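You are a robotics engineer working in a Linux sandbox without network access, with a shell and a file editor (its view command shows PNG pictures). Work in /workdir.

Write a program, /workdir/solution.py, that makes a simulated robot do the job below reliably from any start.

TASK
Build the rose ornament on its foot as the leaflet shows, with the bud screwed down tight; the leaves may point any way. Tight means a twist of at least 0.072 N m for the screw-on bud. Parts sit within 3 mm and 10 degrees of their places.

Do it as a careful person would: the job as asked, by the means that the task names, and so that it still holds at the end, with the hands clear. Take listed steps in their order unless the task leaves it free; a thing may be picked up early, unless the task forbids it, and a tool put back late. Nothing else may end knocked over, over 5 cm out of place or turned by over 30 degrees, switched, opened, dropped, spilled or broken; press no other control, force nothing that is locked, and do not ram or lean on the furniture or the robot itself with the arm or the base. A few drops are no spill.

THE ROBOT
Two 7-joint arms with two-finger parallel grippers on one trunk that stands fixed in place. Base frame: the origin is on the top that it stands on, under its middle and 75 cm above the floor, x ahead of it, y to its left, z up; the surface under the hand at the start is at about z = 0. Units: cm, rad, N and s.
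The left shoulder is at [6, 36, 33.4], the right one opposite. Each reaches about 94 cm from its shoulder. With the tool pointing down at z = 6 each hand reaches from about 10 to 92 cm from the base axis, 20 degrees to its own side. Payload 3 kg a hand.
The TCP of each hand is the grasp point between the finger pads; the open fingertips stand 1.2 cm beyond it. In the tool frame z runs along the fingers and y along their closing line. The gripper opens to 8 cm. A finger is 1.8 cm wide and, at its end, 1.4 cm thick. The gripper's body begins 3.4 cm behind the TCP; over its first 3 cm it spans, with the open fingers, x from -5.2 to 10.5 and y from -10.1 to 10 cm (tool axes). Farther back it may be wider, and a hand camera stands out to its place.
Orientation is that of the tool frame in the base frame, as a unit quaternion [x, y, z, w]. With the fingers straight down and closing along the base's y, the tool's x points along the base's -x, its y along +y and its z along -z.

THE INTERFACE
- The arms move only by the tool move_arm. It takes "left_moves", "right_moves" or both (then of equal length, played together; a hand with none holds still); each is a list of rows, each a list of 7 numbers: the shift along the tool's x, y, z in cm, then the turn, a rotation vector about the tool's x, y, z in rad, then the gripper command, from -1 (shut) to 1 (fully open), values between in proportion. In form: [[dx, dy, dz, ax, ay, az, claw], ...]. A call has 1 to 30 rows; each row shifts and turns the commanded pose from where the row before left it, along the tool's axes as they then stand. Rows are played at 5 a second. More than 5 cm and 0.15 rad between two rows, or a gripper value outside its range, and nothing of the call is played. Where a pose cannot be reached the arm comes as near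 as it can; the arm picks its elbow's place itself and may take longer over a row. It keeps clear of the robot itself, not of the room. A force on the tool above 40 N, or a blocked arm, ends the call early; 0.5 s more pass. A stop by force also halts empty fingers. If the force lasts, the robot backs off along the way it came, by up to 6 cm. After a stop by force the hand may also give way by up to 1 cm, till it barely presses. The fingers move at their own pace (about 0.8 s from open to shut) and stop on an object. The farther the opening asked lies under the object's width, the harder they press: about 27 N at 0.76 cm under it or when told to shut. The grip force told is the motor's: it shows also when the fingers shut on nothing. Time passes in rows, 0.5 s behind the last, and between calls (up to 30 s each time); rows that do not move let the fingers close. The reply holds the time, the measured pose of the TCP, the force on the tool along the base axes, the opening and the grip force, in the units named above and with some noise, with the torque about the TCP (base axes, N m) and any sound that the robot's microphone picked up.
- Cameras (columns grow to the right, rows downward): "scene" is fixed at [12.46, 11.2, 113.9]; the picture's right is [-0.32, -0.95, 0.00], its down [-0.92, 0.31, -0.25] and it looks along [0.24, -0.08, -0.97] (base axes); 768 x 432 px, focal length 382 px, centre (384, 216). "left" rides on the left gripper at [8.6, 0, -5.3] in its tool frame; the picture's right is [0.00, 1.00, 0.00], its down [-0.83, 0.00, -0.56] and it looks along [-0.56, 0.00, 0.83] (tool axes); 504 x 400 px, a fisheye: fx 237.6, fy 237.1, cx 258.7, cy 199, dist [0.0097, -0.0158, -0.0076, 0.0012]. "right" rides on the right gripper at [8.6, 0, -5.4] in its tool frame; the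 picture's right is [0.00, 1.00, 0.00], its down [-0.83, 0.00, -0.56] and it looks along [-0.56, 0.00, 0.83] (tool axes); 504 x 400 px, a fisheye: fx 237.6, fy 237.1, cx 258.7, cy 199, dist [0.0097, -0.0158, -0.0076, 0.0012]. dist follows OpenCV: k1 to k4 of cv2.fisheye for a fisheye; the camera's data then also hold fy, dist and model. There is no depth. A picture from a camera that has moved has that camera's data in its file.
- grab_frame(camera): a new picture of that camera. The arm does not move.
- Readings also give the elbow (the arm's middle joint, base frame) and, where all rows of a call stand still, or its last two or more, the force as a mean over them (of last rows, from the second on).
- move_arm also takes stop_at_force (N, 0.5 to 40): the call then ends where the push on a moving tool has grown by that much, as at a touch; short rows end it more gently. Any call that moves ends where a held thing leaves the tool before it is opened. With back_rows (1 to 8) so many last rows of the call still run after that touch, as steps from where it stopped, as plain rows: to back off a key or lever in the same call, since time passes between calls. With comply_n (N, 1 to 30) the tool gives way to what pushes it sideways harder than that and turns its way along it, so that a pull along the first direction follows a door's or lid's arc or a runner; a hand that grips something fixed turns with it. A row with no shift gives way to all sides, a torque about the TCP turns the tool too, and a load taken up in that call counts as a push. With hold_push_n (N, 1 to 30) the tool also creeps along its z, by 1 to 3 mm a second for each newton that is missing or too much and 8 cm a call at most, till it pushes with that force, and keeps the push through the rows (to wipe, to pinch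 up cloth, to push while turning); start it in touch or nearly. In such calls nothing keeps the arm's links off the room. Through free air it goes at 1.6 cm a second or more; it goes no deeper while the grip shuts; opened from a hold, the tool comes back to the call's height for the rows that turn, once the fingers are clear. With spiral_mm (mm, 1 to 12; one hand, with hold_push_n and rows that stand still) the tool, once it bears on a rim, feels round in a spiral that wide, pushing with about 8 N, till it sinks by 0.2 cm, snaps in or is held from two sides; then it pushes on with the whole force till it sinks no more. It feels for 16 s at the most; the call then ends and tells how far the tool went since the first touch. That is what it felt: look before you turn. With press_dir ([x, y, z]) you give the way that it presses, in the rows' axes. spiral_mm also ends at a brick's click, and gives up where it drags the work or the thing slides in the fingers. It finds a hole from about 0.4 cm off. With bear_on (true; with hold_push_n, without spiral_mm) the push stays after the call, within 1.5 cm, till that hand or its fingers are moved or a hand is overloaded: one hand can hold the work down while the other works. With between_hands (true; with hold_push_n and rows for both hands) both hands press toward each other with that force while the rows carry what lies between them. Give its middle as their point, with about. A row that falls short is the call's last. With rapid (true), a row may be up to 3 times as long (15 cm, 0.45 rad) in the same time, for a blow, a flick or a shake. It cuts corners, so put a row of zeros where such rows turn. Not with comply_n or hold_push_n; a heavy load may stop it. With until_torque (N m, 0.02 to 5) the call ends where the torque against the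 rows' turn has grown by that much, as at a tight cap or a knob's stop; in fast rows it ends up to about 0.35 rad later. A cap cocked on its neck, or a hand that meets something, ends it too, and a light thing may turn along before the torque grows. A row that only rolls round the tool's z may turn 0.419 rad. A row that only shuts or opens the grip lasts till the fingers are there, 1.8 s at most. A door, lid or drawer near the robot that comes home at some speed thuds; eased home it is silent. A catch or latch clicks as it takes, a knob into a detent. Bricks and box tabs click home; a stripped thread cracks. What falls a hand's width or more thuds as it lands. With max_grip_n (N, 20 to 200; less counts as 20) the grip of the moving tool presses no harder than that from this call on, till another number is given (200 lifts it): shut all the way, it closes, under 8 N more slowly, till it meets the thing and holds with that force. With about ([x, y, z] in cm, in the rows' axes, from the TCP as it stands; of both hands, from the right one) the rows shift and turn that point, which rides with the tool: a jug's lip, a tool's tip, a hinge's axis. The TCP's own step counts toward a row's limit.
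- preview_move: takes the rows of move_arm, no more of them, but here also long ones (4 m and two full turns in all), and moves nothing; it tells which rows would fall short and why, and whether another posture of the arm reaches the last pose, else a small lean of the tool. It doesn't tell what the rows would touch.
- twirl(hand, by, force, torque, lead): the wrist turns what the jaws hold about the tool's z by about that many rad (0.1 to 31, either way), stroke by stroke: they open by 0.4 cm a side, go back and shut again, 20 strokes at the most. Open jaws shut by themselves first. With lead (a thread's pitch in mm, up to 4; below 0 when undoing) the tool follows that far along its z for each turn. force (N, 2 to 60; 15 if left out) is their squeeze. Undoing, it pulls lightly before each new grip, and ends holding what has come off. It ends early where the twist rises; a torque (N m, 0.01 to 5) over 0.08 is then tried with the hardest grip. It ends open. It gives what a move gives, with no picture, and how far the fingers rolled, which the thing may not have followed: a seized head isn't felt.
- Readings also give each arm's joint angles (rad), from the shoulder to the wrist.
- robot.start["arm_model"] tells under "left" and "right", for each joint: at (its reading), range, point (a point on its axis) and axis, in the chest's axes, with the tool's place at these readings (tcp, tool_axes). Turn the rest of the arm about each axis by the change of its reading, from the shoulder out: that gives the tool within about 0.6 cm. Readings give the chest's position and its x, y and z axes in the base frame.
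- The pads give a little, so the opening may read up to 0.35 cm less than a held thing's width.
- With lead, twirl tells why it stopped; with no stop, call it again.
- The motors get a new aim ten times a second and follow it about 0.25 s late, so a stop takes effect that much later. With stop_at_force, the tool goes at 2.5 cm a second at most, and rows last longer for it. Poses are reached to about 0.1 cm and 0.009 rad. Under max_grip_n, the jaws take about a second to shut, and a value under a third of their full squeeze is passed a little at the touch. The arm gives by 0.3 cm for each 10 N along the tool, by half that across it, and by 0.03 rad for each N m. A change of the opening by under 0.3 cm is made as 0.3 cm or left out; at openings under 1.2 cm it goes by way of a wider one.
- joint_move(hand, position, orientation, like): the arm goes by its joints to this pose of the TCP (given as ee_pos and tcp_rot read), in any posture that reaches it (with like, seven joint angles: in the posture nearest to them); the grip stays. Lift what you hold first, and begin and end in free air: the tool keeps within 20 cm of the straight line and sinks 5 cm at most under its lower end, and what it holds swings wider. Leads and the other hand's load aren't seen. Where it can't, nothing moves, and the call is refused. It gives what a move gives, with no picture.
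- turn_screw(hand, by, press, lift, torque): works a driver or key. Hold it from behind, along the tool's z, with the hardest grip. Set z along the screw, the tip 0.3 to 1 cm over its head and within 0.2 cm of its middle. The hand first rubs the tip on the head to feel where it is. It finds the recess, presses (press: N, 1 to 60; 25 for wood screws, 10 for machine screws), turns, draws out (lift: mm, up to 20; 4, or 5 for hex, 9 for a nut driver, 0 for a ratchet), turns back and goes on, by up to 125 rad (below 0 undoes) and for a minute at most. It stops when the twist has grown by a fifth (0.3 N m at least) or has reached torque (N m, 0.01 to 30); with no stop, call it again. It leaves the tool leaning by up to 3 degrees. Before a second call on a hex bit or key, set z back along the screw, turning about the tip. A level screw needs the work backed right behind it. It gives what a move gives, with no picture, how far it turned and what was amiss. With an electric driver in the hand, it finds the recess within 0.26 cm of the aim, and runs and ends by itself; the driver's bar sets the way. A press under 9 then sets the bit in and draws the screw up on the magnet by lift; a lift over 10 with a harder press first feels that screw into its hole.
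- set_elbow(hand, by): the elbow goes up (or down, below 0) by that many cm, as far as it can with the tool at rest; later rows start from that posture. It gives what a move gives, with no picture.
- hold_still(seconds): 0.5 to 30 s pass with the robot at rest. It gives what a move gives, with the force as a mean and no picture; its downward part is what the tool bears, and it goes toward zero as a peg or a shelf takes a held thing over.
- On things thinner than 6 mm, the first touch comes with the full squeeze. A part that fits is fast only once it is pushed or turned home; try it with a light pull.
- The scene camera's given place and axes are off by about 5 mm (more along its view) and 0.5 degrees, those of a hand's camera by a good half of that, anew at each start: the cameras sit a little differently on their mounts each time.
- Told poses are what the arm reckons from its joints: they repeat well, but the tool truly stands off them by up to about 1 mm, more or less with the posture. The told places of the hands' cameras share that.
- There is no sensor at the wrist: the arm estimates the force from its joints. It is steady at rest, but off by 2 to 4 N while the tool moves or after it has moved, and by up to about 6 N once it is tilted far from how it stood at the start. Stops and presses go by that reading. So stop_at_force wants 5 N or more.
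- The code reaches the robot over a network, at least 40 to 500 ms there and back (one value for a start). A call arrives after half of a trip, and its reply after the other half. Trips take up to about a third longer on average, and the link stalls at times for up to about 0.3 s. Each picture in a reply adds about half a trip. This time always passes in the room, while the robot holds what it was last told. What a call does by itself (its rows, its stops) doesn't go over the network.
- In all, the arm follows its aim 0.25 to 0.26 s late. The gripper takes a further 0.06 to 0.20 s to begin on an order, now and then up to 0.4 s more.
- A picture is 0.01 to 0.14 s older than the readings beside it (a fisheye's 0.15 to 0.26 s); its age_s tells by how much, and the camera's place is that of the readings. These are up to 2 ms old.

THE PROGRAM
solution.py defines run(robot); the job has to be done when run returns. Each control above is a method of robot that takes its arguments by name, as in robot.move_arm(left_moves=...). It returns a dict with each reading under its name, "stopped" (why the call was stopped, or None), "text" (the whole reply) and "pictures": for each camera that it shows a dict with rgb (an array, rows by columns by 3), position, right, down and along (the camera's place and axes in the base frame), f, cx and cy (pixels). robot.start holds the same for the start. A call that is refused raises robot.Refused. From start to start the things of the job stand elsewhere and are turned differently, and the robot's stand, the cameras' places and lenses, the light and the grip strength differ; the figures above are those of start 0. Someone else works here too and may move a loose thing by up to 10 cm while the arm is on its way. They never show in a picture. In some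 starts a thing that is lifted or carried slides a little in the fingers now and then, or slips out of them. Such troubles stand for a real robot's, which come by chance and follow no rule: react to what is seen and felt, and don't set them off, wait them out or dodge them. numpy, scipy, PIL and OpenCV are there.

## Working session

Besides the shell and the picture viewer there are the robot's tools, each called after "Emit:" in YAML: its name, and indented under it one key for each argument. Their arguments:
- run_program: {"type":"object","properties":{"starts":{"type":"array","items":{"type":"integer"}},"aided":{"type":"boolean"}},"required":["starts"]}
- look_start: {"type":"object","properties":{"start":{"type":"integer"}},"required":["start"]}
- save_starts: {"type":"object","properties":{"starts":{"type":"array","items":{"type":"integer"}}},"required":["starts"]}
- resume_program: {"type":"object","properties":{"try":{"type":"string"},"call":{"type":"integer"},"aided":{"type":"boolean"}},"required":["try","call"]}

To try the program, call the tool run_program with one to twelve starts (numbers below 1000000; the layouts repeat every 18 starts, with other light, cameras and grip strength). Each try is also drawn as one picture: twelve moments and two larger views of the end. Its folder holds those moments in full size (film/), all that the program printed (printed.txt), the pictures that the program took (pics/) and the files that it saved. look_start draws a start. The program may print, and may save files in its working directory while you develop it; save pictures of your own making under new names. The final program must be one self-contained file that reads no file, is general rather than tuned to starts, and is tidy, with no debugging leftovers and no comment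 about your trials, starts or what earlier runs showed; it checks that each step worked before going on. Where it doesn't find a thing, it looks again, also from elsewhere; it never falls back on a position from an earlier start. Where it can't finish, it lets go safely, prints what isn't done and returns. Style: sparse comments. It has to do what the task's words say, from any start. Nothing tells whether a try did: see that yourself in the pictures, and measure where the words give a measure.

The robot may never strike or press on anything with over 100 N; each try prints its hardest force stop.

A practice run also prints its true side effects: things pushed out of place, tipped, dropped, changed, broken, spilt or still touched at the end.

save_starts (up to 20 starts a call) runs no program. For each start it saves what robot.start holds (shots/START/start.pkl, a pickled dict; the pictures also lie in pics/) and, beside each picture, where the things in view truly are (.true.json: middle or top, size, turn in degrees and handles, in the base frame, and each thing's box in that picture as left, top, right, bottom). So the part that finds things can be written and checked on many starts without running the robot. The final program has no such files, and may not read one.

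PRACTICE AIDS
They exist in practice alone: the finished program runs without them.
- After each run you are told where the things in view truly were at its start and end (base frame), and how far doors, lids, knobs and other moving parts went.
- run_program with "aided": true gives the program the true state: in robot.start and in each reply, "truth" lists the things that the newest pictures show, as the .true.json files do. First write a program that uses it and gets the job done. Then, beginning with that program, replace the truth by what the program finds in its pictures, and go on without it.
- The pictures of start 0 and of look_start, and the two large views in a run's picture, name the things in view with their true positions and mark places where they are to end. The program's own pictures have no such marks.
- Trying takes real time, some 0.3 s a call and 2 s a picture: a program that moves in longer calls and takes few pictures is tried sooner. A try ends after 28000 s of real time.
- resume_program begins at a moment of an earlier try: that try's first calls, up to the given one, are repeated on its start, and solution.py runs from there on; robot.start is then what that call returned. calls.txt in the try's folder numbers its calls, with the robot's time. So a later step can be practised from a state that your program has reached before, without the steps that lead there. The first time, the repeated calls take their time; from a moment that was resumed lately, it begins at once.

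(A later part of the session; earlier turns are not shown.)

```bash
cd /workdir && cat src/k_job.py; cat x_dev.py; cat rb.py; cat lg.sh
```

```text
Pick = namedtuple("Pick", "hand grasp posture hover")
NEAR = 3.5
# A bud that lies nearer than this to the stem would be hemmed in by the leaves and petals.
HEMMED = 17.5


class Job:
    """Builds the rose, part by part."""

    def __init__(self, robot):
        self.rig = Rig(robot)
        self.table = Table(self.rig)
        self.way_out = dict.fromkeys(HANDS, ())
        self.held = None
        self.failed, self.put = [], {}
        self.early_shifts, self.tight = 0, False

    def go(self, hand, *way, **options):
        if not self.rig.line(hand, *way, **options):
            raise Trouble("the %s hand did not get there: %s" % (hand, self.rig.reading["stopped"]))

    def feel(self, hand, goal, step=0.3):
        """Goes gently toward the goal until something is in the way. Returns how much was left to go."""
        left = gap(self.rig.tool(hand), goal)[0]
        for _ in range(4):
            self.rig.line(hand, goal, step=step, stop_at_force=6)
            before, left = left, gap(self.rig.tool(hand), goal)[0]
            if not self.rig.reading["stopped"] or left < 0.15 or before - left < 0.2:
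                break
        return left

    def leave(self, hand):
        way, self.way_out[hand] = self.way_out[hand], ()
        if len(way):
            self.go(hand, *way)

    def placings(self, name, G, opening):
        """For each turn on the stem: the part's pose at height zero, and how far down the hand can take it."""
        table = self.table
        yaws = np.arange(5) * FIFTH if SHAPES[name].fold == 5 else np.arange(0, 360, 20) * DEG
        seats = np.array([table.foot @ pose(rot(yaw * Z)) for yaw in yaws])
        if name in WALLS:
            return seats, np.full(len(seats), SEAT[name] + 0.1)
        heights = np.array([19, 18, 16.8]) if name == "bud" else np.append(np.arange(18, SEAT[name] + 0.3, -0.6), SEAT[name] + 0.1)
        tools = np.array([at_height(seats, z) @ G for z in heights])
        points = table.points(without=name)[::2]
        clear = (hand_gap(tools, opening, points) > 0.25) & (hand_bottom(tools, opening) > 2)
        count = np.logical_and.accumulate(clear, 0).sum(0)
        lowest = np.append(np.inf, heights)[count]
        good = lowest <= (heights[-1] if name == "bud" else SHOULDER - 1.2)
        return seats[good], lowest[good]

    def over(self, seats, G):
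        """The tool's poses with the part just over the ornament, and a little off from there."""
        above = at_height(seats, self.table.top() + 1.5) @ G
        return above, shifted(backed(above, 4), 2.5 * Z)

    def plan_place(self, hand, name, G, placings):
        """The easiest of the placings: its cost, the posture to begin in, the part's pose and its lowest height."""
        rig, (seats, lowest) = self.rig, placings
        if not len(seats):
            return np.inf, None, None, None
        above, ready = self.over(seats, G)
        down = at_height(seats, lowest) @ G
        q, found = rig.arms[hand].postures(ready)
        passed, good = rig.follow(hand, q, [above, (above + down) / 2, down])
        cost = rig.effort(hand, q) + rig.arms[hand].strain(passed[:, -1]) + 0.05 * (lowest - SEAT[name])
        cost[~(found & good) | (rig.clearance(hand, passed[:, -1], True, True) < 0.5)] = np.inf
        i = cost.argmin()
        return cost[i], q[i], seats[i], lowest[i]

    def pickings(self, name, T):
        """Every grasp of the part at T that the hand has room for, as (cost, pick), the easiest first."""
        rig, table = self.rig, self.table
        lowest = apply(T, SHAPES[name].points)[:, 2].min()
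        floor = BOARD if lowest > 0.5 else 0.0
        parts, clutter = (points[np.linalg.norm(points - T[:3, 3], axis=1) < 36]
                          for points in (table.points(without=name)[::2], table.clutter))
        options = []
        for U, grasp in itertools.product(same_poses(name, T), GRASPS[name]):
            tool = U @ grasp.tool
            if tool[2, 2] > -0.5:
                continue
            back = max(0, floor + 0.3 - hand_bottom(tool, grasp.opening)) / -tool[2, 2]
            if back > (0.75 if grasp.width > 1 else 0.3):
                continue
            tool = backed(tool, back)
            near = backed(tool, NEAR)
            way = np.array([tool, backed(tool, NEAR / 2), near] + [shifted(P, z * Z) for P in (tool, near) for z in (3, 7, 12)])
            room = min(hand_gap(way, grasp.opening, parts).min(), hand_gap(way[:3], grasp.opening, clutter).min() + 0.5)
            if room > 0.2:
                cost = grasp.cost + max(0, 1.5 - room) ** 2 + 0.1 * max(0, 3 - room) ** 2 + 0.5 * back
                cost += abs(tool[2, 1]) * (grasp.width > 1) * (abs(T[2, 2]) < 0.7)
                cost += sum(2 for F in self.failed if np.all(np.less(gap(F, tool), (1.5, 0.3))))
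                options.append((cost, grasp._replace(tool=inv(T) @ tool), tool))
        if not options:
            return []
        costs, tools = np.array([option[0] for option in options]), np.array([option[2] for option in options])
        picks = []
        for hand in HANDS:
            arm, todo = rig.arms[hand], np.ones(len(tools), bool)
            for height in (15, table.top() + 8)[int(lowest > 2.5):]:
                near = backed(tools, NEAR)
                hover = at_height(near, np.maximum(height, near[:, 2, 3] + 2))
                q, found = arm.postures(hover)
                passed, good = rig.follow(hand, q, [(hover + near) / 2, near, tools, at_height(tools, hover[:, 2, 3])])
                total = costs + rig.effort(hand, q) + arm.strain(passed[:, 2])
                good &= found & todo & np.isfinite(total) & (rig.clearance(hand, passed[:, 2], True, True) > 0.3)
                picks += [(total[i], Pick(hand, options[i][1], q[i], hover[i, 2, 3])) for i in np.flatnonzero(good)]
                todo &= ~good
        return sorted(picks, key=first)

    def plan_pick(self, name, T):
        """The easiest grasp with which the part can also be put on the stem, after its cost."""
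        nominal = {grasp.kind: grasp for grasp in GRASPS[name]}
        placings, costs, best = {}, {}, (np.inf, None)
        for cost, pick in self.pickings(name, T):
            if cost >= best[0]:
                break
            grasp = nominal[pick.grasp.kind]
            if grasp.kind not in placings:
                placings[grasp.kind] = self.placings(name, grasp.tool, grasp.opening)
            key = pick.hand, grasp.kind
            if key not in costs:
                costs[key] = self.plan_place(pick.hand, name, grasp.tool, placings[grasp.kind])[0]
            if cost + costs[key] < best[0]:
                best = cost + costs[key], pick
        return best

    def plan_shift(self, name, T):
        """A grasp, and the posture and pose in which it lays the part down where it is easy to take."""
        rig, table, shape = self.rig, self.table, SHAPES[name]
        picks = self.pickings(name, T)[:24]
        attitudes = [levelled(shape, T, 0)] + [np.eye(4)] * int(name != "bud" and T[2, 2] < 0.7)
        options = []
        for (cost, place), U, yaw in itertools.product(table.free_places(name), attitudes, range(0, 360, 45)):
            rest = pose(rot(yaw * DEG * Z), place) @ shifted(U, middle_of(name, U) * [-1, -1, 0])
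            options.append((cost + self.plan_pick(name, rest)[0] if picks else np.inf, rest))
        worth = np.array([cost for cost, _ in options if np.isfinite(cost)])
        rests = np.array([rest for cost, rest in options if np.isfinite(cost)])
        points, best = np.concatenate([table.points(without=name)[::2], table.clutter]), (np.inf,)
        for cost, pick in picks:
            if not len(rests) or cost + worth.min() > best[0]:
                break
            tools, opening = rests @ pick.grasp.tool, pick.grasp.opening
            q, found = rig.arms[pick.hand].postures(at_height(tools, 15))
            passed, good = rig.follow(pick.hand, q, [at_height(tools, 9), tools])
            good &= found & (hand_bottom(tools, opening) > 0.1) & (hand_gap(tools, opening, points) > 1)
            good &= rig.clearance(pick.hand, passed[:, -1], True, True) > 0.3
            total = np.where(good, cost + worth + rig.effort(pick.hand, q), np.inf)
            i = total.argmin()
            best = min(best, (total[i], pick, q[i], rests[i]), key=first)
        if not np.isfinite(best[0]):
            raise Trouble("there is no way to grip the %s" % name)
        return best[1:]

    def take(self, name, T, pick):
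        """Grips the part and lifts it. Returns the tool's pose in the part's axes."""
        rig, table, shape = self.rig, self.table, SHAPES[name]
        hand, grasp = pick.hand, pick.grasp
        self.failed.append(T @ grasp.tool)
        rig.use(hand)
        rig.travel(hand, pick.posture)
        rig.jaws(hand, grasp.opening)
        self.way_out[hand] = [rig.tool(hand)]
        near = backed(T @ grasp.tool, NEAR)
        if self.feel(hand, near, 0.5) > 0.5:
            raise Trouble("something is in the way to the %s" % name)
        spread = (0.3, 0.3, 0.04, 0.01, 0.01, 0.1)
        U, score = fit(shape, T, [rig.look(hand)], (8, 5, 3, 2, 2), spread, table.bodies(without=name))
        if score < 0.5 or gap(T, U)[0] > 0.7:
            self.failed.pop()
            raise Trouble("the %s has been moved" % name)
        goal = U @ grasp.tool
        self.way_out[hand] = [backed(goal, NEAR), *self.way_out[hand]]
        self.go(hand, backed(goal, NEAR - 0.5))
        if self.feel(hand, goal) > 0.7:
            raise Trouble("the fingers can't get round the %s" % name)
        self.held = hand, name, rig.tool(hand), grasp.opening
        width = rig.jaws(hand, 0, max_grip_n=20)
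        if rig.reading["stopped"] or abs(width - grasp.width) > 0.6:
            self.let_go()
            raise Trouble("the fingers missed the %s" % name)
        tool = rig.tool(hand)
        G = inv(U) @ tool
        del table.loose[name]
        table.refresh()
        rig.load[hand] = apply(inv(G), shape.cloud[::1 + len(shape.cloud) // 60])
        away = table.from_stem(name, U)
        far = np.linalg.norm(away)
        lifted = shifted(tool, 1.5 * Z + max(0, 7.5 + shape.radius - far) * (far > 3) * unit(away))
        self.way_out[hand] = [at_height(lifted, pick.hover)]
        self.go(hand, shifted(tool, 1.5 * Z), lifted, step=0.5)
        self.go(hand, self.way_out[hand].pop(), step=2)
        self.failed.pop()
        return self.in_hand(hand, name, G, rig.look(hand))

    def in_hand(self, hand, name, G, view):
        """How the part now sits in the hand."""
        shape, expected = SHAPES[name], view.tool @ inv(G)
        T, score = fit(shape, expected, [view], (5, 3, 2, 2), KNOWN)
        U, freer = fit(shape, expected, [view], (14, 9, 6, 3, 2, 2), (0.8, 0.8, 0.8, 0.3, 0.3, 0.3))
        if freer > score + 0.08:
            T, score = U, freer
        if score < 0.55:
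            raise Trouble("the %s does not sit in the hand as it should" % name)
        return inv(T) @ view.tool

    def let_go(self, opening=None):
        hand, _, _, wide = self.held
        self.rig.jaws(hand, opening or wide)
        self.held = self.rig.load[hand] = None

    def set_down(self, goal):
        """Lowers what is held to where the tool's goal has it rest, lets go and draws back."""
        hand = self.held[0]
        self.way_out[hand] = [self.rig.tool(hand)]
        self.go(hand, shifted(goal, 2.5 * Z), step=1.5)
        self.feel(hand, goal)
        tool = self.rig.tool(hand)
        self.way_out[hand] = [backed(tool, NEAR), at_height(backed(tool, NEAR), 16)]
        self.let_go()
        self.leave(hand)
        return tool

    def shift(self, name, T):
        """Lays the part down elsewhere."""
        pick, q, rest = self.plan_shift(name, T)
        G = self.take(name, T, pick)
        self.rig.travel(pick.hand, q)
        G = self.in_hand(pick.hand, name, G, self.rig.look(pick.hand))
        self.table.loose[name] = [(0, self.set_down(rest @ G) @ inv(G))]
        self.table.refresh()

    def put_on(self, name, pick, G):
        """Threads the held part on the stem and lets it go."""
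        rig, table, hand = self.rig, self.table, pick.hand
        cost, q, seat, lowest = self.plan_place(hand, name, G, self.placings(name, G, pick.grasp.opening))
        if not np.isfinite(cost):
            raise Trouble("the %s can't be put on as it is held" % name)
        turn = inv(table.foot) @ seat
        rig.travel(hand, q)
        view = rig.look(hand)
        G = self.in_hand(hand, name, G, view)
        if not table.track_foot(view, [(SHAPES[name], view.tool @ inv(G))]):
            raise Trouble("the foot has been moved")
        above, ready = self.over(table.foot @ turn, G)
        self.way_out[hand] = [above, ready]
        self.go(hand, above, step=1.5)
        self.put[name] = at_height(turn, SEAT[name])
        self.thread(hand, name, turn, G, lowest)
        out = backed(rig.tool(hand), 4.0 * (pick.grasp.width < 1))
        self.way_out[hand] = [out, at_height(out, max(ready[2, 3], table.top() + 10))]
        self.let_go(1.4 if name in WALLS else None)
        self.leave(hand)

    def thread(self, hand, name, turn, G, lowest):
        """Lowers the part on the stem, feeling for the stem's end and then for its flats."""
        rig, table = self.rig, self.table
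        at_top = [pose(None, aside) for aside in (spiral(0.1, 30) if name == "bud" else spiral(0.2, 12))]
        at_shoulder = [pose(None, aside) for aside in spiral(0.055, 36)]
        if SHAPES[name].fold == 5:
            at_shoulder = [pose(None, aside) for aside in spiral(0.1, 20)]
            at_shoulder[8:8] = [pose(rot(sign * angle * DEG * Z)) for angle in (7, 14, 21, 28, 35) for sign in (1, -1)]
        through = STEM_TOP - 0.25 if name == "bud" else max(lowest + 0.25, SHOULDER - 0.8)
        foot = centre = table.foot
        start, deepest = STEM_TOP + 0.4, (np.inf, foot)
        while True:
            self.go(hand, at_height(foot @ turn, start) @ G, step=0.5)
            self.feel(hand, at_height(foot @ turn, lowest) @ G, 0.25)
            reached = (rig.tool(hand) @ inv(G))[2, 3]
            if reached < through:
                table.foot = foot
                return
            on_top = reached > STEM_TOP - 0.25
            if not on_top and start > STEM_TOP:
                centre, start = foot, SHOULDER + 0.9
            deepest = min(deepest, (reached, pose(centre[:3, :3], foot[:3, 3])), key=first)
            tries = at_top if on_top else at_shoulder
            if not tries:
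                raise Trouble("the %s does not go on the stem" % name)
            change = tries.pop(0)
            foot = (centre if change[:3, 3].any() else deepest[1]) @ change
            self.go(hand, at_height(rig.tool(hand) @ inv(G), max(start, reached + 0.3)) @ G, step=0.5)
            G = self.in_hand(hand, name, G, rig.look(hand))

    def add(self, name):
        table = self.table
        if name in self.put and name not in table.loose and table.on_stem(name, table.foot @ self.put[name]):
< truncated lines 292-310 >
...        cost = np.where(found, rig.effort(hand, q) + 0.5 * (q[:, 6] - middle) ** 2, np.inf)
            options += [(c, hand, posture, tool) for c, posture, tool in zip(cost, q, tools)]
        cost, hand, q, tool = min(options, key=first)
        if not np.isfinite(cost):
            raise Trouble("no hand gets over the bud")
        rig.use(hand)
        rig.travel(hand, q)
        rig.jaws(hand, 5)
        if not table.track_foot(rig.look(hand)):
            raise Trouble("the foot has been moved")
        tool[:2, 3] = table.foot[:2, 3]
        self.go(hand, backed(tool, 4))
        self.way_out[hand] = [backed(tool, 8)]
        if self.feel(hand, tool) > 0.4:
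            raise Trouble("the fingers can't get round the bud")
        for _ in range(4):
            rig.reading = rig.robot.twirl(hand=hand, by=14, force=15, torque=0.06, lead=1.4)
            if rig.reading["stopped"]:
                break
        tight = self.tighten(hand, at_height(tool, SEAT["bud"] + 5.1))
        self.leave(hand)
        del table.built["bud"]
        if not (table.on_stem("bud", table.foot @ self.put["bud"]) and table.built["bud"][2, 3] < SEAT["bud"] + 0.25 and tight):
            raise Trouble("the bud is not screwed down")
        self.tight = True

    def tighten(self, hand, tool):
        """True once a fresh grip meets the full twist as soon as it turns."""
        rig, tight = self.rig, False
        for _ in range(12):
            self.go(hand, tool, step=1.0)
            if abs(rig.jaws(hand, 0, max_grip_n=45) - 3.0) < 0.5:
                rig.play(hand, [[0] * 6 + [-1]] * 8, hold_push_n=12)
                rig.play(hand, [[0, 0, 0, 0, 0, 0.04, -1]] * 30, hold_push_n=12, until_torque=0.2)
                tight = "torque" in (rig.reading["stopped"] or "") and gap(rig.tool(hand), tool)[1] < 0.18
            rig.jaws(hand, 4.8)
            if tight:
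                break
        return tight

    def recover(self):
        """Puts back what is held and takes the hands out of the work."""
        rig = self.rig
        if self.held:
            hand, _, origin, _ = self.held
            if rig.opening(hand) > 0.12 and rig.load[hand] is not None:
                self.leave(hand)
                hover = at_height(origin, max(16, origin[2, 3] + 9))
                if gap(at_height(rig.tool(hand), hover[2, 3]), hover)[0] > 1:
                    rig.travel(hand, rig.arms[hand].postures([hover])[0][0])
                self.set_down(origin)
            else:
                self.let_go()
        for hand in HANDS:
            self.leave(hand)

    def step(self, name):
        """The next thing to do, with the named part next in turn."""
        bud = self.table.loose.get("bud")
        hemmed = bud and np.linalg.norm(self.table.from_stem("bud", bud[0][1])) < HEMMED
        if name is None:
            self.screw()
        elif name != "bud" and hemmed and self.early_shifts < 3:
            self.early_shifts += 1
            self.shift("bud", self.table.inspect("bud"))
        else:
            self.add(name)

    def run(self):
        rig, table = self.rig, self.table
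        for hand in HANDS:
            rig.line(hand, at_height(rig.tool(hand), 42))
        steps, known = Counter(), False
        while not self.tight:
            name = next((name for name in SEAT if name not in table.built), None)
            steps[name] += 1
            if steps[name] > 10:
                return self.give_up()
            try:
                if not known:
                    self.recover()
                    table.survey()
                    known = True
                self.step(name)
            except Trouble as trouble:
                print("Trouble:", trouble)
                known = False
        self.withdraw()
        print("The rose is built and its bud is tight.")

    def withdraw(self):
        for hand in HANDS:
            with suppress(Trouble):
                self.rig.use(hand)

    def give_up(self):
        with suppress(Trouble):
            self.recover()
        if self.held:
            hand = self.held[0]
            self.feel(hand, at_height(self.rig.tool(hand), 1.5), 0.5)
            self.let_go()
            self.rig.line(hand, shifted(self.rig.tool(hand), 12 * Z))
        self.withdraw()
        missing = [name for name in SEAT if name not in self.table.built]
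        print("Not done: " + "".join("the %s is not on the stem, " % name for name in missing) + "the bud is not tight.")


def run(robot):
    Job(robot).run()


# ---- development harness (not part of the solution) ----
import sys, time, pickle, traceback
np.set_printoptions(precision=2, suppress=True, linewidth=220)
TRUE = {'ornament foot':'foot','long stem sleeve':'long sleeve','leaf collar':'leaf collar','short stem sleeve':'short sleeve','sepal star':'sepal star','large petal cup':'large cup','medium petal cup':'medium cup','small petal cup':'small cup','screw-on bud':'bud'}
DEV = dict(views=[], truth={}, fits=[], clock=0)
_run = run
def _callers(n=2, skip=2):
    f = sys._getframe(skip); out = []
    while f and len(out) < n:
        if not f.f_code.co_name.startswith(('<', '_')): out.append(f.f_code.co_name)
        f = f.f_back
    return '<'.join(out)
def _name(shape): return next(n for n, s in SHAPES.items() if s is shape)
def _err(name, T):
    t = DEV['truth'].get(name)
    if t is None: return ''
    sh = SHAPES[name]; c = middle_of(name, T)
    if name == 'foot': c = T[:3, 3] + 8.7 * Z
    c0 = np.array(t['centre'], float)
    if sh.fold == 5:
        R = rot(t['yaw'] * DEG * Z); p = apply(T, sh.points) @ R; c = R @ ((p.min(0) + p.max(0)) / 2) if t['tilt'] < 3 else c
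    s = 'err %s tilt %.0f/%s' % (c - c0, math.degrees(angle_between(T[:3, 2], Z)), t['tilt'])
    if sh.fold == 5 or name == 'foot': s += ' dyaw %.0f' % wrap(math.degrees(math.atan2(T[1, 0], T[0, 0])) - t['yaw'] - 18, 72)
    return s
def _wrap_fit(fn, score_first):
    def g(shape, T, views, *a, **k):
        r = fn(shape, T, views, *a, **k)
        U, sc = r[::-1] if score_first else r
        who = _callers(3)
        if not who.startswith('judged') and 'find<' not in who and not who.endswith('find'):
            name = _name(shape)
            ids = [next((i for i, v in enumerate(DEV['views']) if v['view'] is w), -1) for w in views]
            DEV['fits'].append((who, name, U, ids, sc))
            d = gap(T, U)
            print('   fit#%d %s %s v%s %.2f moved %.2f/%.1f %s' % (len(DEV['fits']) - 1, who.rsplit('<', 1)[0], name, ids, sc, d[0], math.degrees(d[1]), _err(name, U)))
        return r
    return g
fit = _wrap_fit(fit, False); settle = _wrap_fit(settle, True)
class Spy:
    def __init__(s, robot): s._r = robot; s.start = robot.start; s.Refused = robot.Refused; s.n = 0
    def __getattr__(s, k):
        f = getattr(s._r, k)
        def g(**a):
            s.n += 1
            try: r = f(**a)
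            except s.Refused as e:
                print('  REFUSED', k, _callers(4), e, a.get('hand'), np.array(a.get('like', 0)), np.array(a.get('position', 0))); raise
            DEV['clock'] = r.get('clock', 0); DEV['calls'] = s.n
            if k == 'grab_frame' or r.get('truth'):
                for t in r.get('truth') or []:
                    if t['name'] in TRUE: DEV['truth'][TRUE[t['name']]] = t
            h = s.h = a.get('hand') or ('left' if 'left_moves' in a else 'right' if 'right_moves' in a else getattr(s, 'h', 'left'))
            extra = [l for l in r['text'].split('\n') if l.startswith(('sound', 'heard', 'fingers')) or 'sound' in l or 'thud' in l]
            if r.get('stopped') or extra or _callers(1) in ('tighten',) or (k == 'move_arm' and 'max_grip_n' in a) or 'until_torque' in a:
                print('  call %d %s %s %s F%s M%s w%s %s %s' % (s.n, k, _callers(4), np.array(r.get(h + '_ee_pos', 0)), r.get(h + '_wrist_force'), r.get(h + '_moment'), r.get(h + '_grip_width'), (r.get('stopped') or '')[:110], extra))
            return r
        return g
_look = Rig.look
def look(self, hand):
    v = _look(self, hand); DEV['views'].append(dict(view=v, hand=hand, who=_callers(3), truth=dict(DEV['truth']))); return v
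Rig.look = look
def _trace(cls, name, show=lambda r: ''):
    f = getattr(cls, name)
    def g(self, *a, **k):
        print('%s %s  t=%.0f call %s cpu %.0f' % (name, [x for x in a if isinstance(x, str)], DEV['clock'], DEV.get('calls'), time.process_time()))
        r = f(self, *a, **k)
        if show(r): print('  ->', show(r))
        return r
    g.__name__ = '_' + name; g.__code__ = g.__code__.replace(co_name='_g')
    setattr(cls, name, g)
_trace(Job, 'add'); _trace(Job, 'shift'); _trace(Job, 'plan_shift', lambda p: '%s %s rest %s axis %s' % (p[0].hand, p[0].grasp.kind, p[2][:3, 3], p[2][:3, 2])); _trace(Job, 'screw'); _trace(Job, 'recover'); _trace(Table, 'survey')
_trace(Job, 'thread')
_take = Job.take
def take(self, name, T, p):
    print('take %s: %s kind %s hover %.0f q %s' % (name, p.hand, p.grasp.kind, p.hover, p.posture)); return _take(self, name, T, p)
take.__code__ = take.__code__.replace(co_name='_t'); Job.take = take
_recover = Job.recover
DEV['states'] = []
def _rec(self):
    DEV['states'].append(pickle.dumps(dict(table={k: v for k, v in self.table.__dict__.items() if k != 'rig'}, reading={k: v for k, v in self.rig.reading.items() if k.startswith(HANDS)}, failed=self.failed, put=self.put, held=self.held, load=self.rig.load, mount=self.rig.mount, tint=self.rig.table_tint, calls=DEV.get('calls'))))
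    if len(DEV['states']) > MAXT + 1: raise RuntimeError('too many troubles')
    return _recover(self)
Job.recover = _rec
MAXT = 7
def run(robot):
    sys.stdout = open('log.txt', 'w', buffering=1)
    try:
        _run(Spy(robot))
    except Exception:
        traceback.print_exc(file=sys.stdout)
    print('END t=%.0f cpu %.0f' % (DEV['clock'], time.process_time()), {n: (t['centre'], t['yaw'], t['tilt'], t['foot_top_z'][0]) for n, t in DEV['truth'].items()})
    V = [dict(d, view={k: x for k, x in d['view'].__dict__.items() if k not in ('smooth', '_masks')}) for d in DEV['views']]
    pickle.dump((V, DEV['fits']), open('dev.pkl', 'wb')); pickle.dump(DEV['states'], open('states.pkl', 'wb'))
from dv import *
from t_plan import Fake
def rebuild(run, layout, k):
    """State of the job after survey number k of that run (parts built as the fits tell)."""
    V,F=load(run)
    job=Job(Fake(layout)); t=job.table
    idx=[i for i,d in enumerate(V) if d['who'].startswith('survey')]
    groups=np.split(idx,np.flatnonzero(np.diff(idx)>1)+1)
    g=groups[k]; g=g[-8:]
    last=g[-1]
    foot=None
    for who,name,T,ids,sc in F:
        if ids and max(ids)<=last+3 and min(ids)>=0:
            if name=='foot' and 'measure' in who: foot=T
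    t.foot=pose(rot(yaw_of(foot)*Z),foot[:3,3]*[1,1,0])
    best={}
    for who,name,T,ids,sc in F:
        if ids and max(ids)<=last and who.startswith('on_stem') and sc>best.get(name,0.6):
            best[name]=sc; t.built[name]=at_height(inv(t.foot)@T,SEAT[name])
    s=Survey([V[i]['view'] for i in g])
    t.loose=s.find([n for n in SEAT if n not in t.built],t.ornament(),[])
    c=s.clutter(t.points()[::3]); bases=np.array([a.shoulder[:2] for a in job.rig.arms.values()])
    t.clutter=c[np.linalg.norm(c[:,None,:2]-bases,axis=-1).min(1)>11]; t.uneven=s.uneven()
    for h in HANDS: job.rig.reading[h+'_joint angles']=list(job.rig.rest(h,0))
    t.refresh()
    return job,V,F,len(groups)
def topmap(job,path='m0.png',extra=()):
    t=job.table; im=np.full((90*6,160*6,3),255,np.uint8)
    def px(p): return (int((80-p[1])*6),int((84-p[0])*6))
    for p in t.uneven: cv2.circle(im,px(p),2,(220,220,160),-1)
    for p in t.clutter[np.argsort(t.clutter[:,2])]: cv2.circle(im,px(p),3,(int(200-p[2]*6),)*3,-1)
    for p in t.points(): cv2.circle(im,px(p),1,(255,0,0),-1)
    for p in extra: cv2.circle(im,px(p),6,(0,0,255),2)
    Image.fromarray(im).save(path)

def state(run,k):
    d=sorted(glob.glob('runs/*%s'%run))[-1]
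    s=pickle.loads(pickle.load(open(d+'/states.pkl','rb'))[k])
    job=Job(Fake(int(d.split('start')[1])%18)); job.table.__dict__.update(s['table']); job.rig.reading.update(s['reading'])
    job.failed,job.put,job.held,job.rig.load=s['failed'],s['put'],s['held'],s['load']
    job.table.refresh(); return job
def terms(rig,hand,q):
    arm,twin=rig.arms[hand],rig.arms[other(hand)]
    b=arm.balls(np.atleast_2d(q)); r,l=arm.radius,arm.link
    def bt(a,ra,c,rc): return (np.linalg.norm(a[:,:,None]-c[:,None],axis=-1)-ra[:,None]-rc).min()
    tb=twin.balls(rig.joints(other(hand)))
    ob=rig.obstacles.query(b[:,l>=3])[0]-r[l>=3]; i=np.unravel_index(ob.argmin(),ob.shape)[1]
    return 'self %.1f twin %.1f twinbase %.1f mast %.1f table %.1f obst %.1f(link %d r%.1f)'%(bt(b[:,l>=6],r[l>=6],b[:,l<=2],r[l<=2]),bt(b[:,l>=2],r[l>=2],tb[:,twin.link>0],twin.radius[twin.link>0]),bt(b[:,l>=2],r[l>=2],tb[:,twin.link==0],twin.radius[twin.link==0]),bt(b[:,l>=2],r[l>=2],MAST[None],np.full(len(MAST),5.)),(b[:,l>=3,2]-r[l>=3]).min(),ob.min(),l[l>=3][i],r[l>=3][i])
def why(job,name,T):
    rig,table=job.rig,job.table
    lowest=apply(T,SHAPES[name].points)[:,2].min(); floor=BOARD if lowest>0.5 else 0
    parts,clutter=table.points(without=name)[::2],table.clutter
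    C=Counter(); tools=[]; kinds=[]
    for U,g in itertools.product(same_poses(name,T),GRASPS[name]):
        tool=U@g.tool
        if tool[2,2]>-0.5: C['flat']+=1; continue
        back=max(0,floor+0.3-hand_bottom(tool,g.opening))/-tool[2,2]
        if back>(0.75 if g.width>1 else 0.3): C['floor']+=1; continue
        tool=backed(tool,back); near=backed(tool,NEAR)
        way=np.array([tool,backed(tool,NEAR/2),near]+[shifted(P,z*Z) for P in (tool,near) for z in (3,7,12)])
        if hand_gap(way,g.opening,parts).min()<=0.2: C['parts']+=1; continue
        if hand_gap(way[:3],g.opening,clutter).min()+0.5<=0.2: C['clutter']+=1; continue
        tools.append(tool); kinds.append(g.kind)
    print(name,T[:3,3],T[:3,2],dict(C),len(tools),'left')
    if not tools: return
    tools=np.array(tools)
    for h in HANDS:
        near=backed(tools,NEAR); hover=at_height(near,15*np.ones(len(tools)))
        q,f=rig.arms[h].postures(hover)
        passed,good=rig.follow(h,q,[(hover+near)/2,near,tools,at_height(tools,hover[:,2,3])])
        c1=rig.clearance(h,q,alone=True); c2=rig.clearance(h,passed[:,2],True,True)
        print(' ',h,'ik',f.sum(),'follow',(f&good).sum(),'hover ok',(f&good&(c1>0.5)).sum(),'low ok',(f&good&(c2>0.3)).sum())
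        sc=np.where(f&good,np.minimum(c1,c2),-99)
        for i in np.argsort(-sc)[:2]:
            if sc[i]>-99: print('    ',kinds[i],'%.1f %.1f'%(c1[i],c2[i]),terms(rig,h,q[i]))
for r in runs/$1*; do echo "== $r thread-retries: $(grep -ac 'in_hand<thread' $r/log.txt) refused: $(grep -ac REFUSED $r/log.txt) $(grep -a '^END' $r/log.txt | cut -c1-22)"; grep -an "^Trouble\|^shift\|^screw\|^Not\|^The\|Error\|heard" $r/log.txt | sed 's/ F\[.*\] w/ w/' | cut -c1-140; done
```

```bash
cd /workdir && sed -n 288,314p src/k_job.py; cat t_plan.py; cat t11.py; cat dv.py; cat ed.py; cat mk.sh
```

```text
    def add(self, name):
        table = self.table
        if name in self.put and name not in table.loose and table.on_stem(name, table.foot @ self.put[name]):
            return
        T = table.inspect(name)
        pick = self.plan_pick(name, T)[1]
        if pick is None:
            return self.shift(name, T)
        self.put_on(name, pick, self.take(name, T, pick))
        if not table.on_stem(name, table.foot @ self.put[name]):
            raise Trouble("the %s is not in its place" % name)

    def screw(self):
        """Screws the bud down from above, then tightens it while pressing the foot to the table."""
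        rig, table = self.rig, self.table
        grip = table.on_axis(table.built["bud"][2, 3] + 5.0)
        tools = np.array([pose(rot(yaw * DEG * Z) @ DOWN, grip) for yaw in range(0, 360, 20)])
        options = []
        for hand in HANDS:
            q, found = rig.arms[hand].postures(backed(tools, 6))
            middle = (rig.arms[hand].low[6] + rig.arms[hand].high[6]) / 2
            cost = np.where(found, rig.effort(hand, q) + 0.5 * (q[:, 6] - middle) ** 2, np.inf)
            options += [(c, hand, posture, tool) for c, posture, tool in zip(cost, q, tools)]
        cost, hand, q, tool = min(options, key=first)
        if not np.isfinite(cost):
            raise Trouble("no hand gets over the bud")
import pickle,sys,time
from lib import *
from truth import truth
np.set_printoptions(precision=2, suppress=True, linewidth=200)
TRUE = {'ornament foot':'foot','long stem sleeve':'long sleeve','leaf collar':'leaf collar','short stem sleeve':'short sleeve','sepal star':'sepal star','large petal cup':'large cup','medium petal cup':'medium cup','small petal cup':'small cup','screw-on bud':'bud'}
class Fake:
    def __init__(s,n): s.start=pickle.load(open(f'shots/{n}/start.pkl','rb'))
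def world(s,upto,leaf_yaw=0):
    job=Job(Fake(s)); t=job.table; T=truth(s)
    f=T['ornament foot']; t.foot=pose(rot((f['yaw']+18)*DEG*Z),[*f['centre'][:2],0])
    for n in list(SEAT)[:list(SEAT).index(upto)]:
        t.built[n]=pose(rot(leaf_yaw*DEG*Z) if n=='leaf collar' else None,SEAT[n]*Z)
    pts=[np.array([[200.,0,0]])]
    for n,x in T.items():
        if n in TRUE or not x.get('size') or x['foot_top_z'][1]<2: continue
        a,b,c=np.array(x['size'])/2+1
        if x['tilt']>20: a=b=max(a,b,c)-1
        p=lattice((-a,a+.1),(-b,b+.1),(1.5,x['foot_top_z'][1]+2),1.0).reshape(-1,3)
        pts.append(apply(pose(rot(x['yaw']*DEG*Z),[*x['centre'][:2],0]),p))
    t.clutter=np.concatenate(pts)
    for h in HANDS: job.rig.reading[h+'_joint angles']=list(job.rig.rest(h,0))
    t.refresh()
    return job,T
def lying(name,centre,a,z=None):
    R=frame(heading(a),Z); c=np.array(centre,float)
    return pose(R,c-R@SHAPES[name].middle)
if __name__=='__main__':
    job,T=world(0,'bud',-90)
    V,F=pickle.load(open('runs/018_start0/dev.pkl','rb'))
    for i in (114,115):
        B=F[i][2]; job.table.loose['bud']=[(0,B)]; job.table.refresh()
        P=job.pickings('bud',B)
        print(len(P),[(round(c,2),p.hand,p.grasp.kind) for c,p in P])
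        print(job.plan_pick('bud',B))
    for g in GRASPS['bud'][::18]:
        pl=job.placings('bud',g.tool,g.opening)
        print(g.kind,len(pl[0]),[job.plan_place(h,'bud',g.tool,pl)[0] for h in HANDS])
from t_plan import *
from multiprocessing import Pool
name=sys.argv[1]
def one(p):
    out=''
    for a in (0,45,90,135):
        if name in('bud',) or len(sys.argv)>2: T=lying(name,[*p,0.9+{'bud':1.62}.get(name,1.14)],a*DEG)
        else: T=pose(rot(a*DEG*Z/ (SHAPES[name].fold or 1)*2),[*p,0.9])
        t.loose={name:[(0,T)]}; t.refresh()
        P=job.pickings(name,T)
        out+='.' if not P else 'b' if len({q.hand for c,q in P})==2 else P[0][1].hand[0]
    return out
job,_=world(3,name,20); t=job.table
xs=range(14,35,4); ys=range(-8,-50,-5)
with Pool(2) as P: R=P.map(one,[(x,y) for x in xs for y in ys])
print('    ',' '.join('%4d'%y for y in ys))
for i,x in enumerate(xs): print('%4d'%x,' '.join(R[i*len(ys):(i+1)*len(ys)]))
import pickle,sys,glob
from lib import *
from PIL import Image
np.set_printoptions(precision=2, suppress=True, linewidth=200)
def load(run):
    run=sorted(glob.glob('runs/*%s'%run))[-1]
    V,F=pickle.load(open(run+'/dev.pkl','rb'))
    for d in V:
        v=View.__new__(View); v.__dict__.update(d['view']); v.smooth=cv2.GaussianBlur(v.rgb.astype(np.float32),(0,0),0.6); v._masks={}; d['view']=v
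    return V,F
def overlay(view,items,centre=None,half=None,n=380,inner=True):
    if centre is None:
        M=np.array([[-n/400,0,n/2+n/400*252],[0,-n/400,n]]); k=1
    else:
        c=view.project(centre); h=half/np.linalg.norm(centre-view.eye)*view.focal[0]*1.05
        k=n/(2*h); M=np.array([[-k,0,n/2+k*c[0]],[0,-k,n/2+k*c[1]]])
    im=cv2.warpAffine(view.rgb,M,(n,n),flags=cv2.INTER_CUBIC)
    for sh,T in items:
        idx,px,nr,out,con,w=sh.edges(view,T,inner,[i for i in items if i[0] is not sh])
        for p,o in zip(px@M[:,:2].T+M[:,2],out):
            cv2.circle(im,(int(p[0]*16),int(p[1]*16)),12,(255,255,0) if o else (0,255,255),-1,cv2.LINE_AA,4)
    return im
def sheet(ims,path='m0.png',cols=4):
    ims=list(ims); 
    while len(ims)%cols and len(ims)>cols: ims.append(ims[0]*0)
    Image.fromarray(np.vstack([np.hstack(ims[i:i+cols]) for i in range(0,len(ims),cols)])).save(path)
if __name__=='__main__':
    V,F=load(sys.argv[1]); ims=[]
    for a in sys.argv[2:]:
        if a[0]=='v': ims.append(overlay(V[int(a[1:])]['view'],[])); continue
        who,name,T,ids,sc=F[int(a)]
        sh=SHAPES[name]
        for i in ids:
            if i<0: continue
            if name=='foot': ims.append(overlay(V[i]['view'],[(sh,T),(SHAPES['stem'],T)]))
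            else: ims.append(overlay(V[i]['view'],[(sh,T)],middle_of(name,T),sh.radius*1.15+0.7))
    sheet(ims)
def sub(path, old, new, count=1):
    s=open(path).read()
    assert s.count(old)>=1, (path, old)
    open(path,'w').write(s.replace(old,new,count))
def between(path, a, b, new):
    s=open(path).read(); i=s.index(a); j=s.index(b,i) if b else len(s)
    open(path,'w').write(s[:i]+new+s[j:])
cat src/[a-z]_*.py > lib.py
```

```bash
cd /workdir && ./lg.sh 026; ls -la runs/026_start58 runs/026_start61; tail -5 runs/026_start58/log.txt; cat runs/026_start58/printed.txt | tail
```

```text
== runs/026_start55 thread-retries: 0 refused: 0 END t=0 cpu 93 {'foot'
6:Trouble: the foot is not where it was seen
29:shift ['leaf collar']  t=0 call 145 cpu 28
31:Trouble: there is no way to grip the leaf collar
41:shift ['leaf collar']  t=0 call 197 cpu 39
43:Trouble: there is no way to grip the leaf collar
53:shift ['leaf collar']  t=0 call 246 cpu 49
55:Trouble: there is no way to grip the leaf collar
65:shift ['leaf collar']  t=0 call 297 cpu 60
67:Trouble: there is no way to grip the leaf collar
77:shift ['leaf collar']  t=0 call 344 cpu 71
79:Trouble: there is no way to grip the leaf collar
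89:shift ['leaf collar']  t=0 call 393 cpu 82
91:Trouble: there is no way to grip the leaf collar
101:shift ['leaf collar']  t=0 call 446 cpu 93
103:Trouble: there is no way to grip the leaf collar
115:    if len(DEV['states']) > MAXT + 1: raise RuntimeError('too many troubles')
117:RuntimeError: too many troubles
== runs/026_start56 thread-retries: 0 refused: 0 END t=1030 cpu 83 {'fo
9:shift ['bud']  t=0 call 52 cpu 14
11:Trouble: there is no way to grip the bud
21:shift ['bud']  t=0 call 110 cpu 26
145:shift ['bud']  t=0 call 391 cpu 63
173:screw []  t=0 call 445 cpu 82
185:The rose is built and its bud is tight.
== runs/026_start57 thread-retries: 0 refused: 0 END t=1444 cpu 118 {'f
8:Trouble: the long sleeve is not where it was seen
26:  call 126 move_arm play<jaws<let_go<put_on [21.87  1.07 14.43] w3.8  ['heard: thud']
158:Trouble: the leaf collar is not in its place
233:Trouble: the left arm was stopped: stopped (left hand): the held thing left the tool; the commanded pose is now the measured one
273:Trouble: the right hand did not get there: stopped in row 5 (right hand): the held thing left the tool; the commanded pose is now the me
327:screw []  t=0 call 608 cpu 108
333:Trouble: the right hand did not get there: None
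335:Trouble: the right hand did not get there: None
348:screw []  t=0 call 660 cpu 116
358:The rose is built and its bud is tight.
== runs/026_start58 thread-retries: 2 refused: 0 
9:shift ['bud']  t=0 call 54 cpu 13
57:Trouble: the short sleeve is not where it was seen
70:Trouble: the short sleeve is not where it was seen
83:shift ['short sleeve']  t=0 call 268 cpu 51
85:Trouble: there is no way to grip the short sleeve
94:Trouble: the short sleeve is not where it was seen
== runs/026_start59 thread-retries: 0 refused: 0 END t=0 cpu 121 {'foot
9:shift ['bud']  t=0 call 51 cpu 16
23:shift ['long sleeve']  t=0 call 86 cpu 26
25:Trouble: there is no way to grip the long sleeve
34:shift ['long sleeve']  t=0 call 142 cpu 39
36:Trouble: there is no way to grip the long sleeve
46:Trouble: the long sleeve is not where it was seen
55:shift ['long sleeve']  t=0 call 245 cpu 63
57:Trouble: there is no way to grip the long sleeve
66:shift ['long sleeve']  t=0 call 300 cpu 77
68:Trouble: there is no way to grip the long sleeve
78:Trouble: the long sleeve is not where it was seen
87:shift ['long sleeve']  t=0 call 397 cpu 100
89:Trouble: there is no way to grip the long sleeve
103:shift ['long sleeve']  t=0 call 482 cpu 120
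105:Trouble: there is no way to grip the long sleeve
117:    if len(DEV['states']) > MAXT + 1: raise RuntimeError('too many troubles')
119:RuntimeError: too many troubles
== runs/026_start61 thread-retries: 4 refused: 0 END t=1416 cpu 114 {'f
45:shift ['short sleeve']  t=0 call 123 cpu 24
47:Trouble: there is no way to grip the short sleeve
89:Trouble: the short sleeve is not in its place
104:Trouble: the short sleeve is not where it was seen
119:Trouble: the short sleeve is not where it was seen
167:shift ['medium cup']  t=0 call 421 cpu 81
169:Trouble: there is no way to grip the medium cup
187:shift ['medium cup']  t=0 call 464 cpu 91
189:Trouble: there is no way to grip the medium cup
266:screw []  t=0 call 632 cpu 113
279:The rose is built and its bud is tight.
runs/026_start58:
total 1684
drwxr-xr-x  4 agent agent    4096 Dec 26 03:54 .
drwxr-xr-x 47 agent agent    4096 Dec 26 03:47 ..
-rw-r--r--  1 agent agent    8759 Jan  1  1970 calls.txt
drwxr-xr-x  2 agent agent    4096 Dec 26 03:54 film
-rw-r--r--  1 agent agent 1589036 Jan  1  1970 film.png
-rw-r--r--  1 agent agent    9172 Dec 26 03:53 log.txt
drwxr-xr-x  2 agent agent    4096 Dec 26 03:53 pics
-rw-r--r--  1 agent agent       0 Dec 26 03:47 printed.txt
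-rw-r--r--  1 agent agent   92540 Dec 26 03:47 solution.py

runs/026_start61:
total 89988
drwxr-xr-x  4 agent agent     4096 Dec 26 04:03 .
drwxr-xr-x 47 agent agent     4096 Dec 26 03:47 ..
-rw-r--r--  1 agent agent    14827 Jan  1  1970 calls.txt
-rw-r--r--  1 agent agent 78945101 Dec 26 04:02 dev.pkl
drwxr-xr-x  2 agent agent     4096 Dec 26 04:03 film
-rw-r--r--  1 agent agent  1484873 Jan  1  1970 film.png
-rw-r--r--  1 agent agent    28023 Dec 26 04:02 log.txt
drwxr-xr-x  2 agent agent    12288 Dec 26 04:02 pics
-rw-r--r--  1 agent agent        0 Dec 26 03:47 printed.txt
-rw-r--r--  1 agent agent    92540 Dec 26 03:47 solution.py
-rw-r--r--  1 agent agent 11543795 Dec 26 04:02 states.pkl
   fit#64 fit_ornament<measure_foot foot v[73, 74, 75] 0.67 moved 0.01/0.0 err [ 0.13 -0.04 -0.  ] tilt 0/0 dyaw -1
add ['short sleeve']  t=0 call 359 cpu 70
survey []  t=0 call 359 cpu 70
   fit#65 fit_ornament<find_foot foot v[78, 76, 77, 79] 0.71 moved 0.29/0.0 err [ 0.02 -0.3  -0.  ] tilt 0/0 dyaw -1
   fit#66 fit_ornament<find_foot foot v[78, 76, 77, 79] 0.72 moved 0.16/0.0 err [ 0.02 -0.3  -0.  ] tilt 0/0 dyaw -1
```

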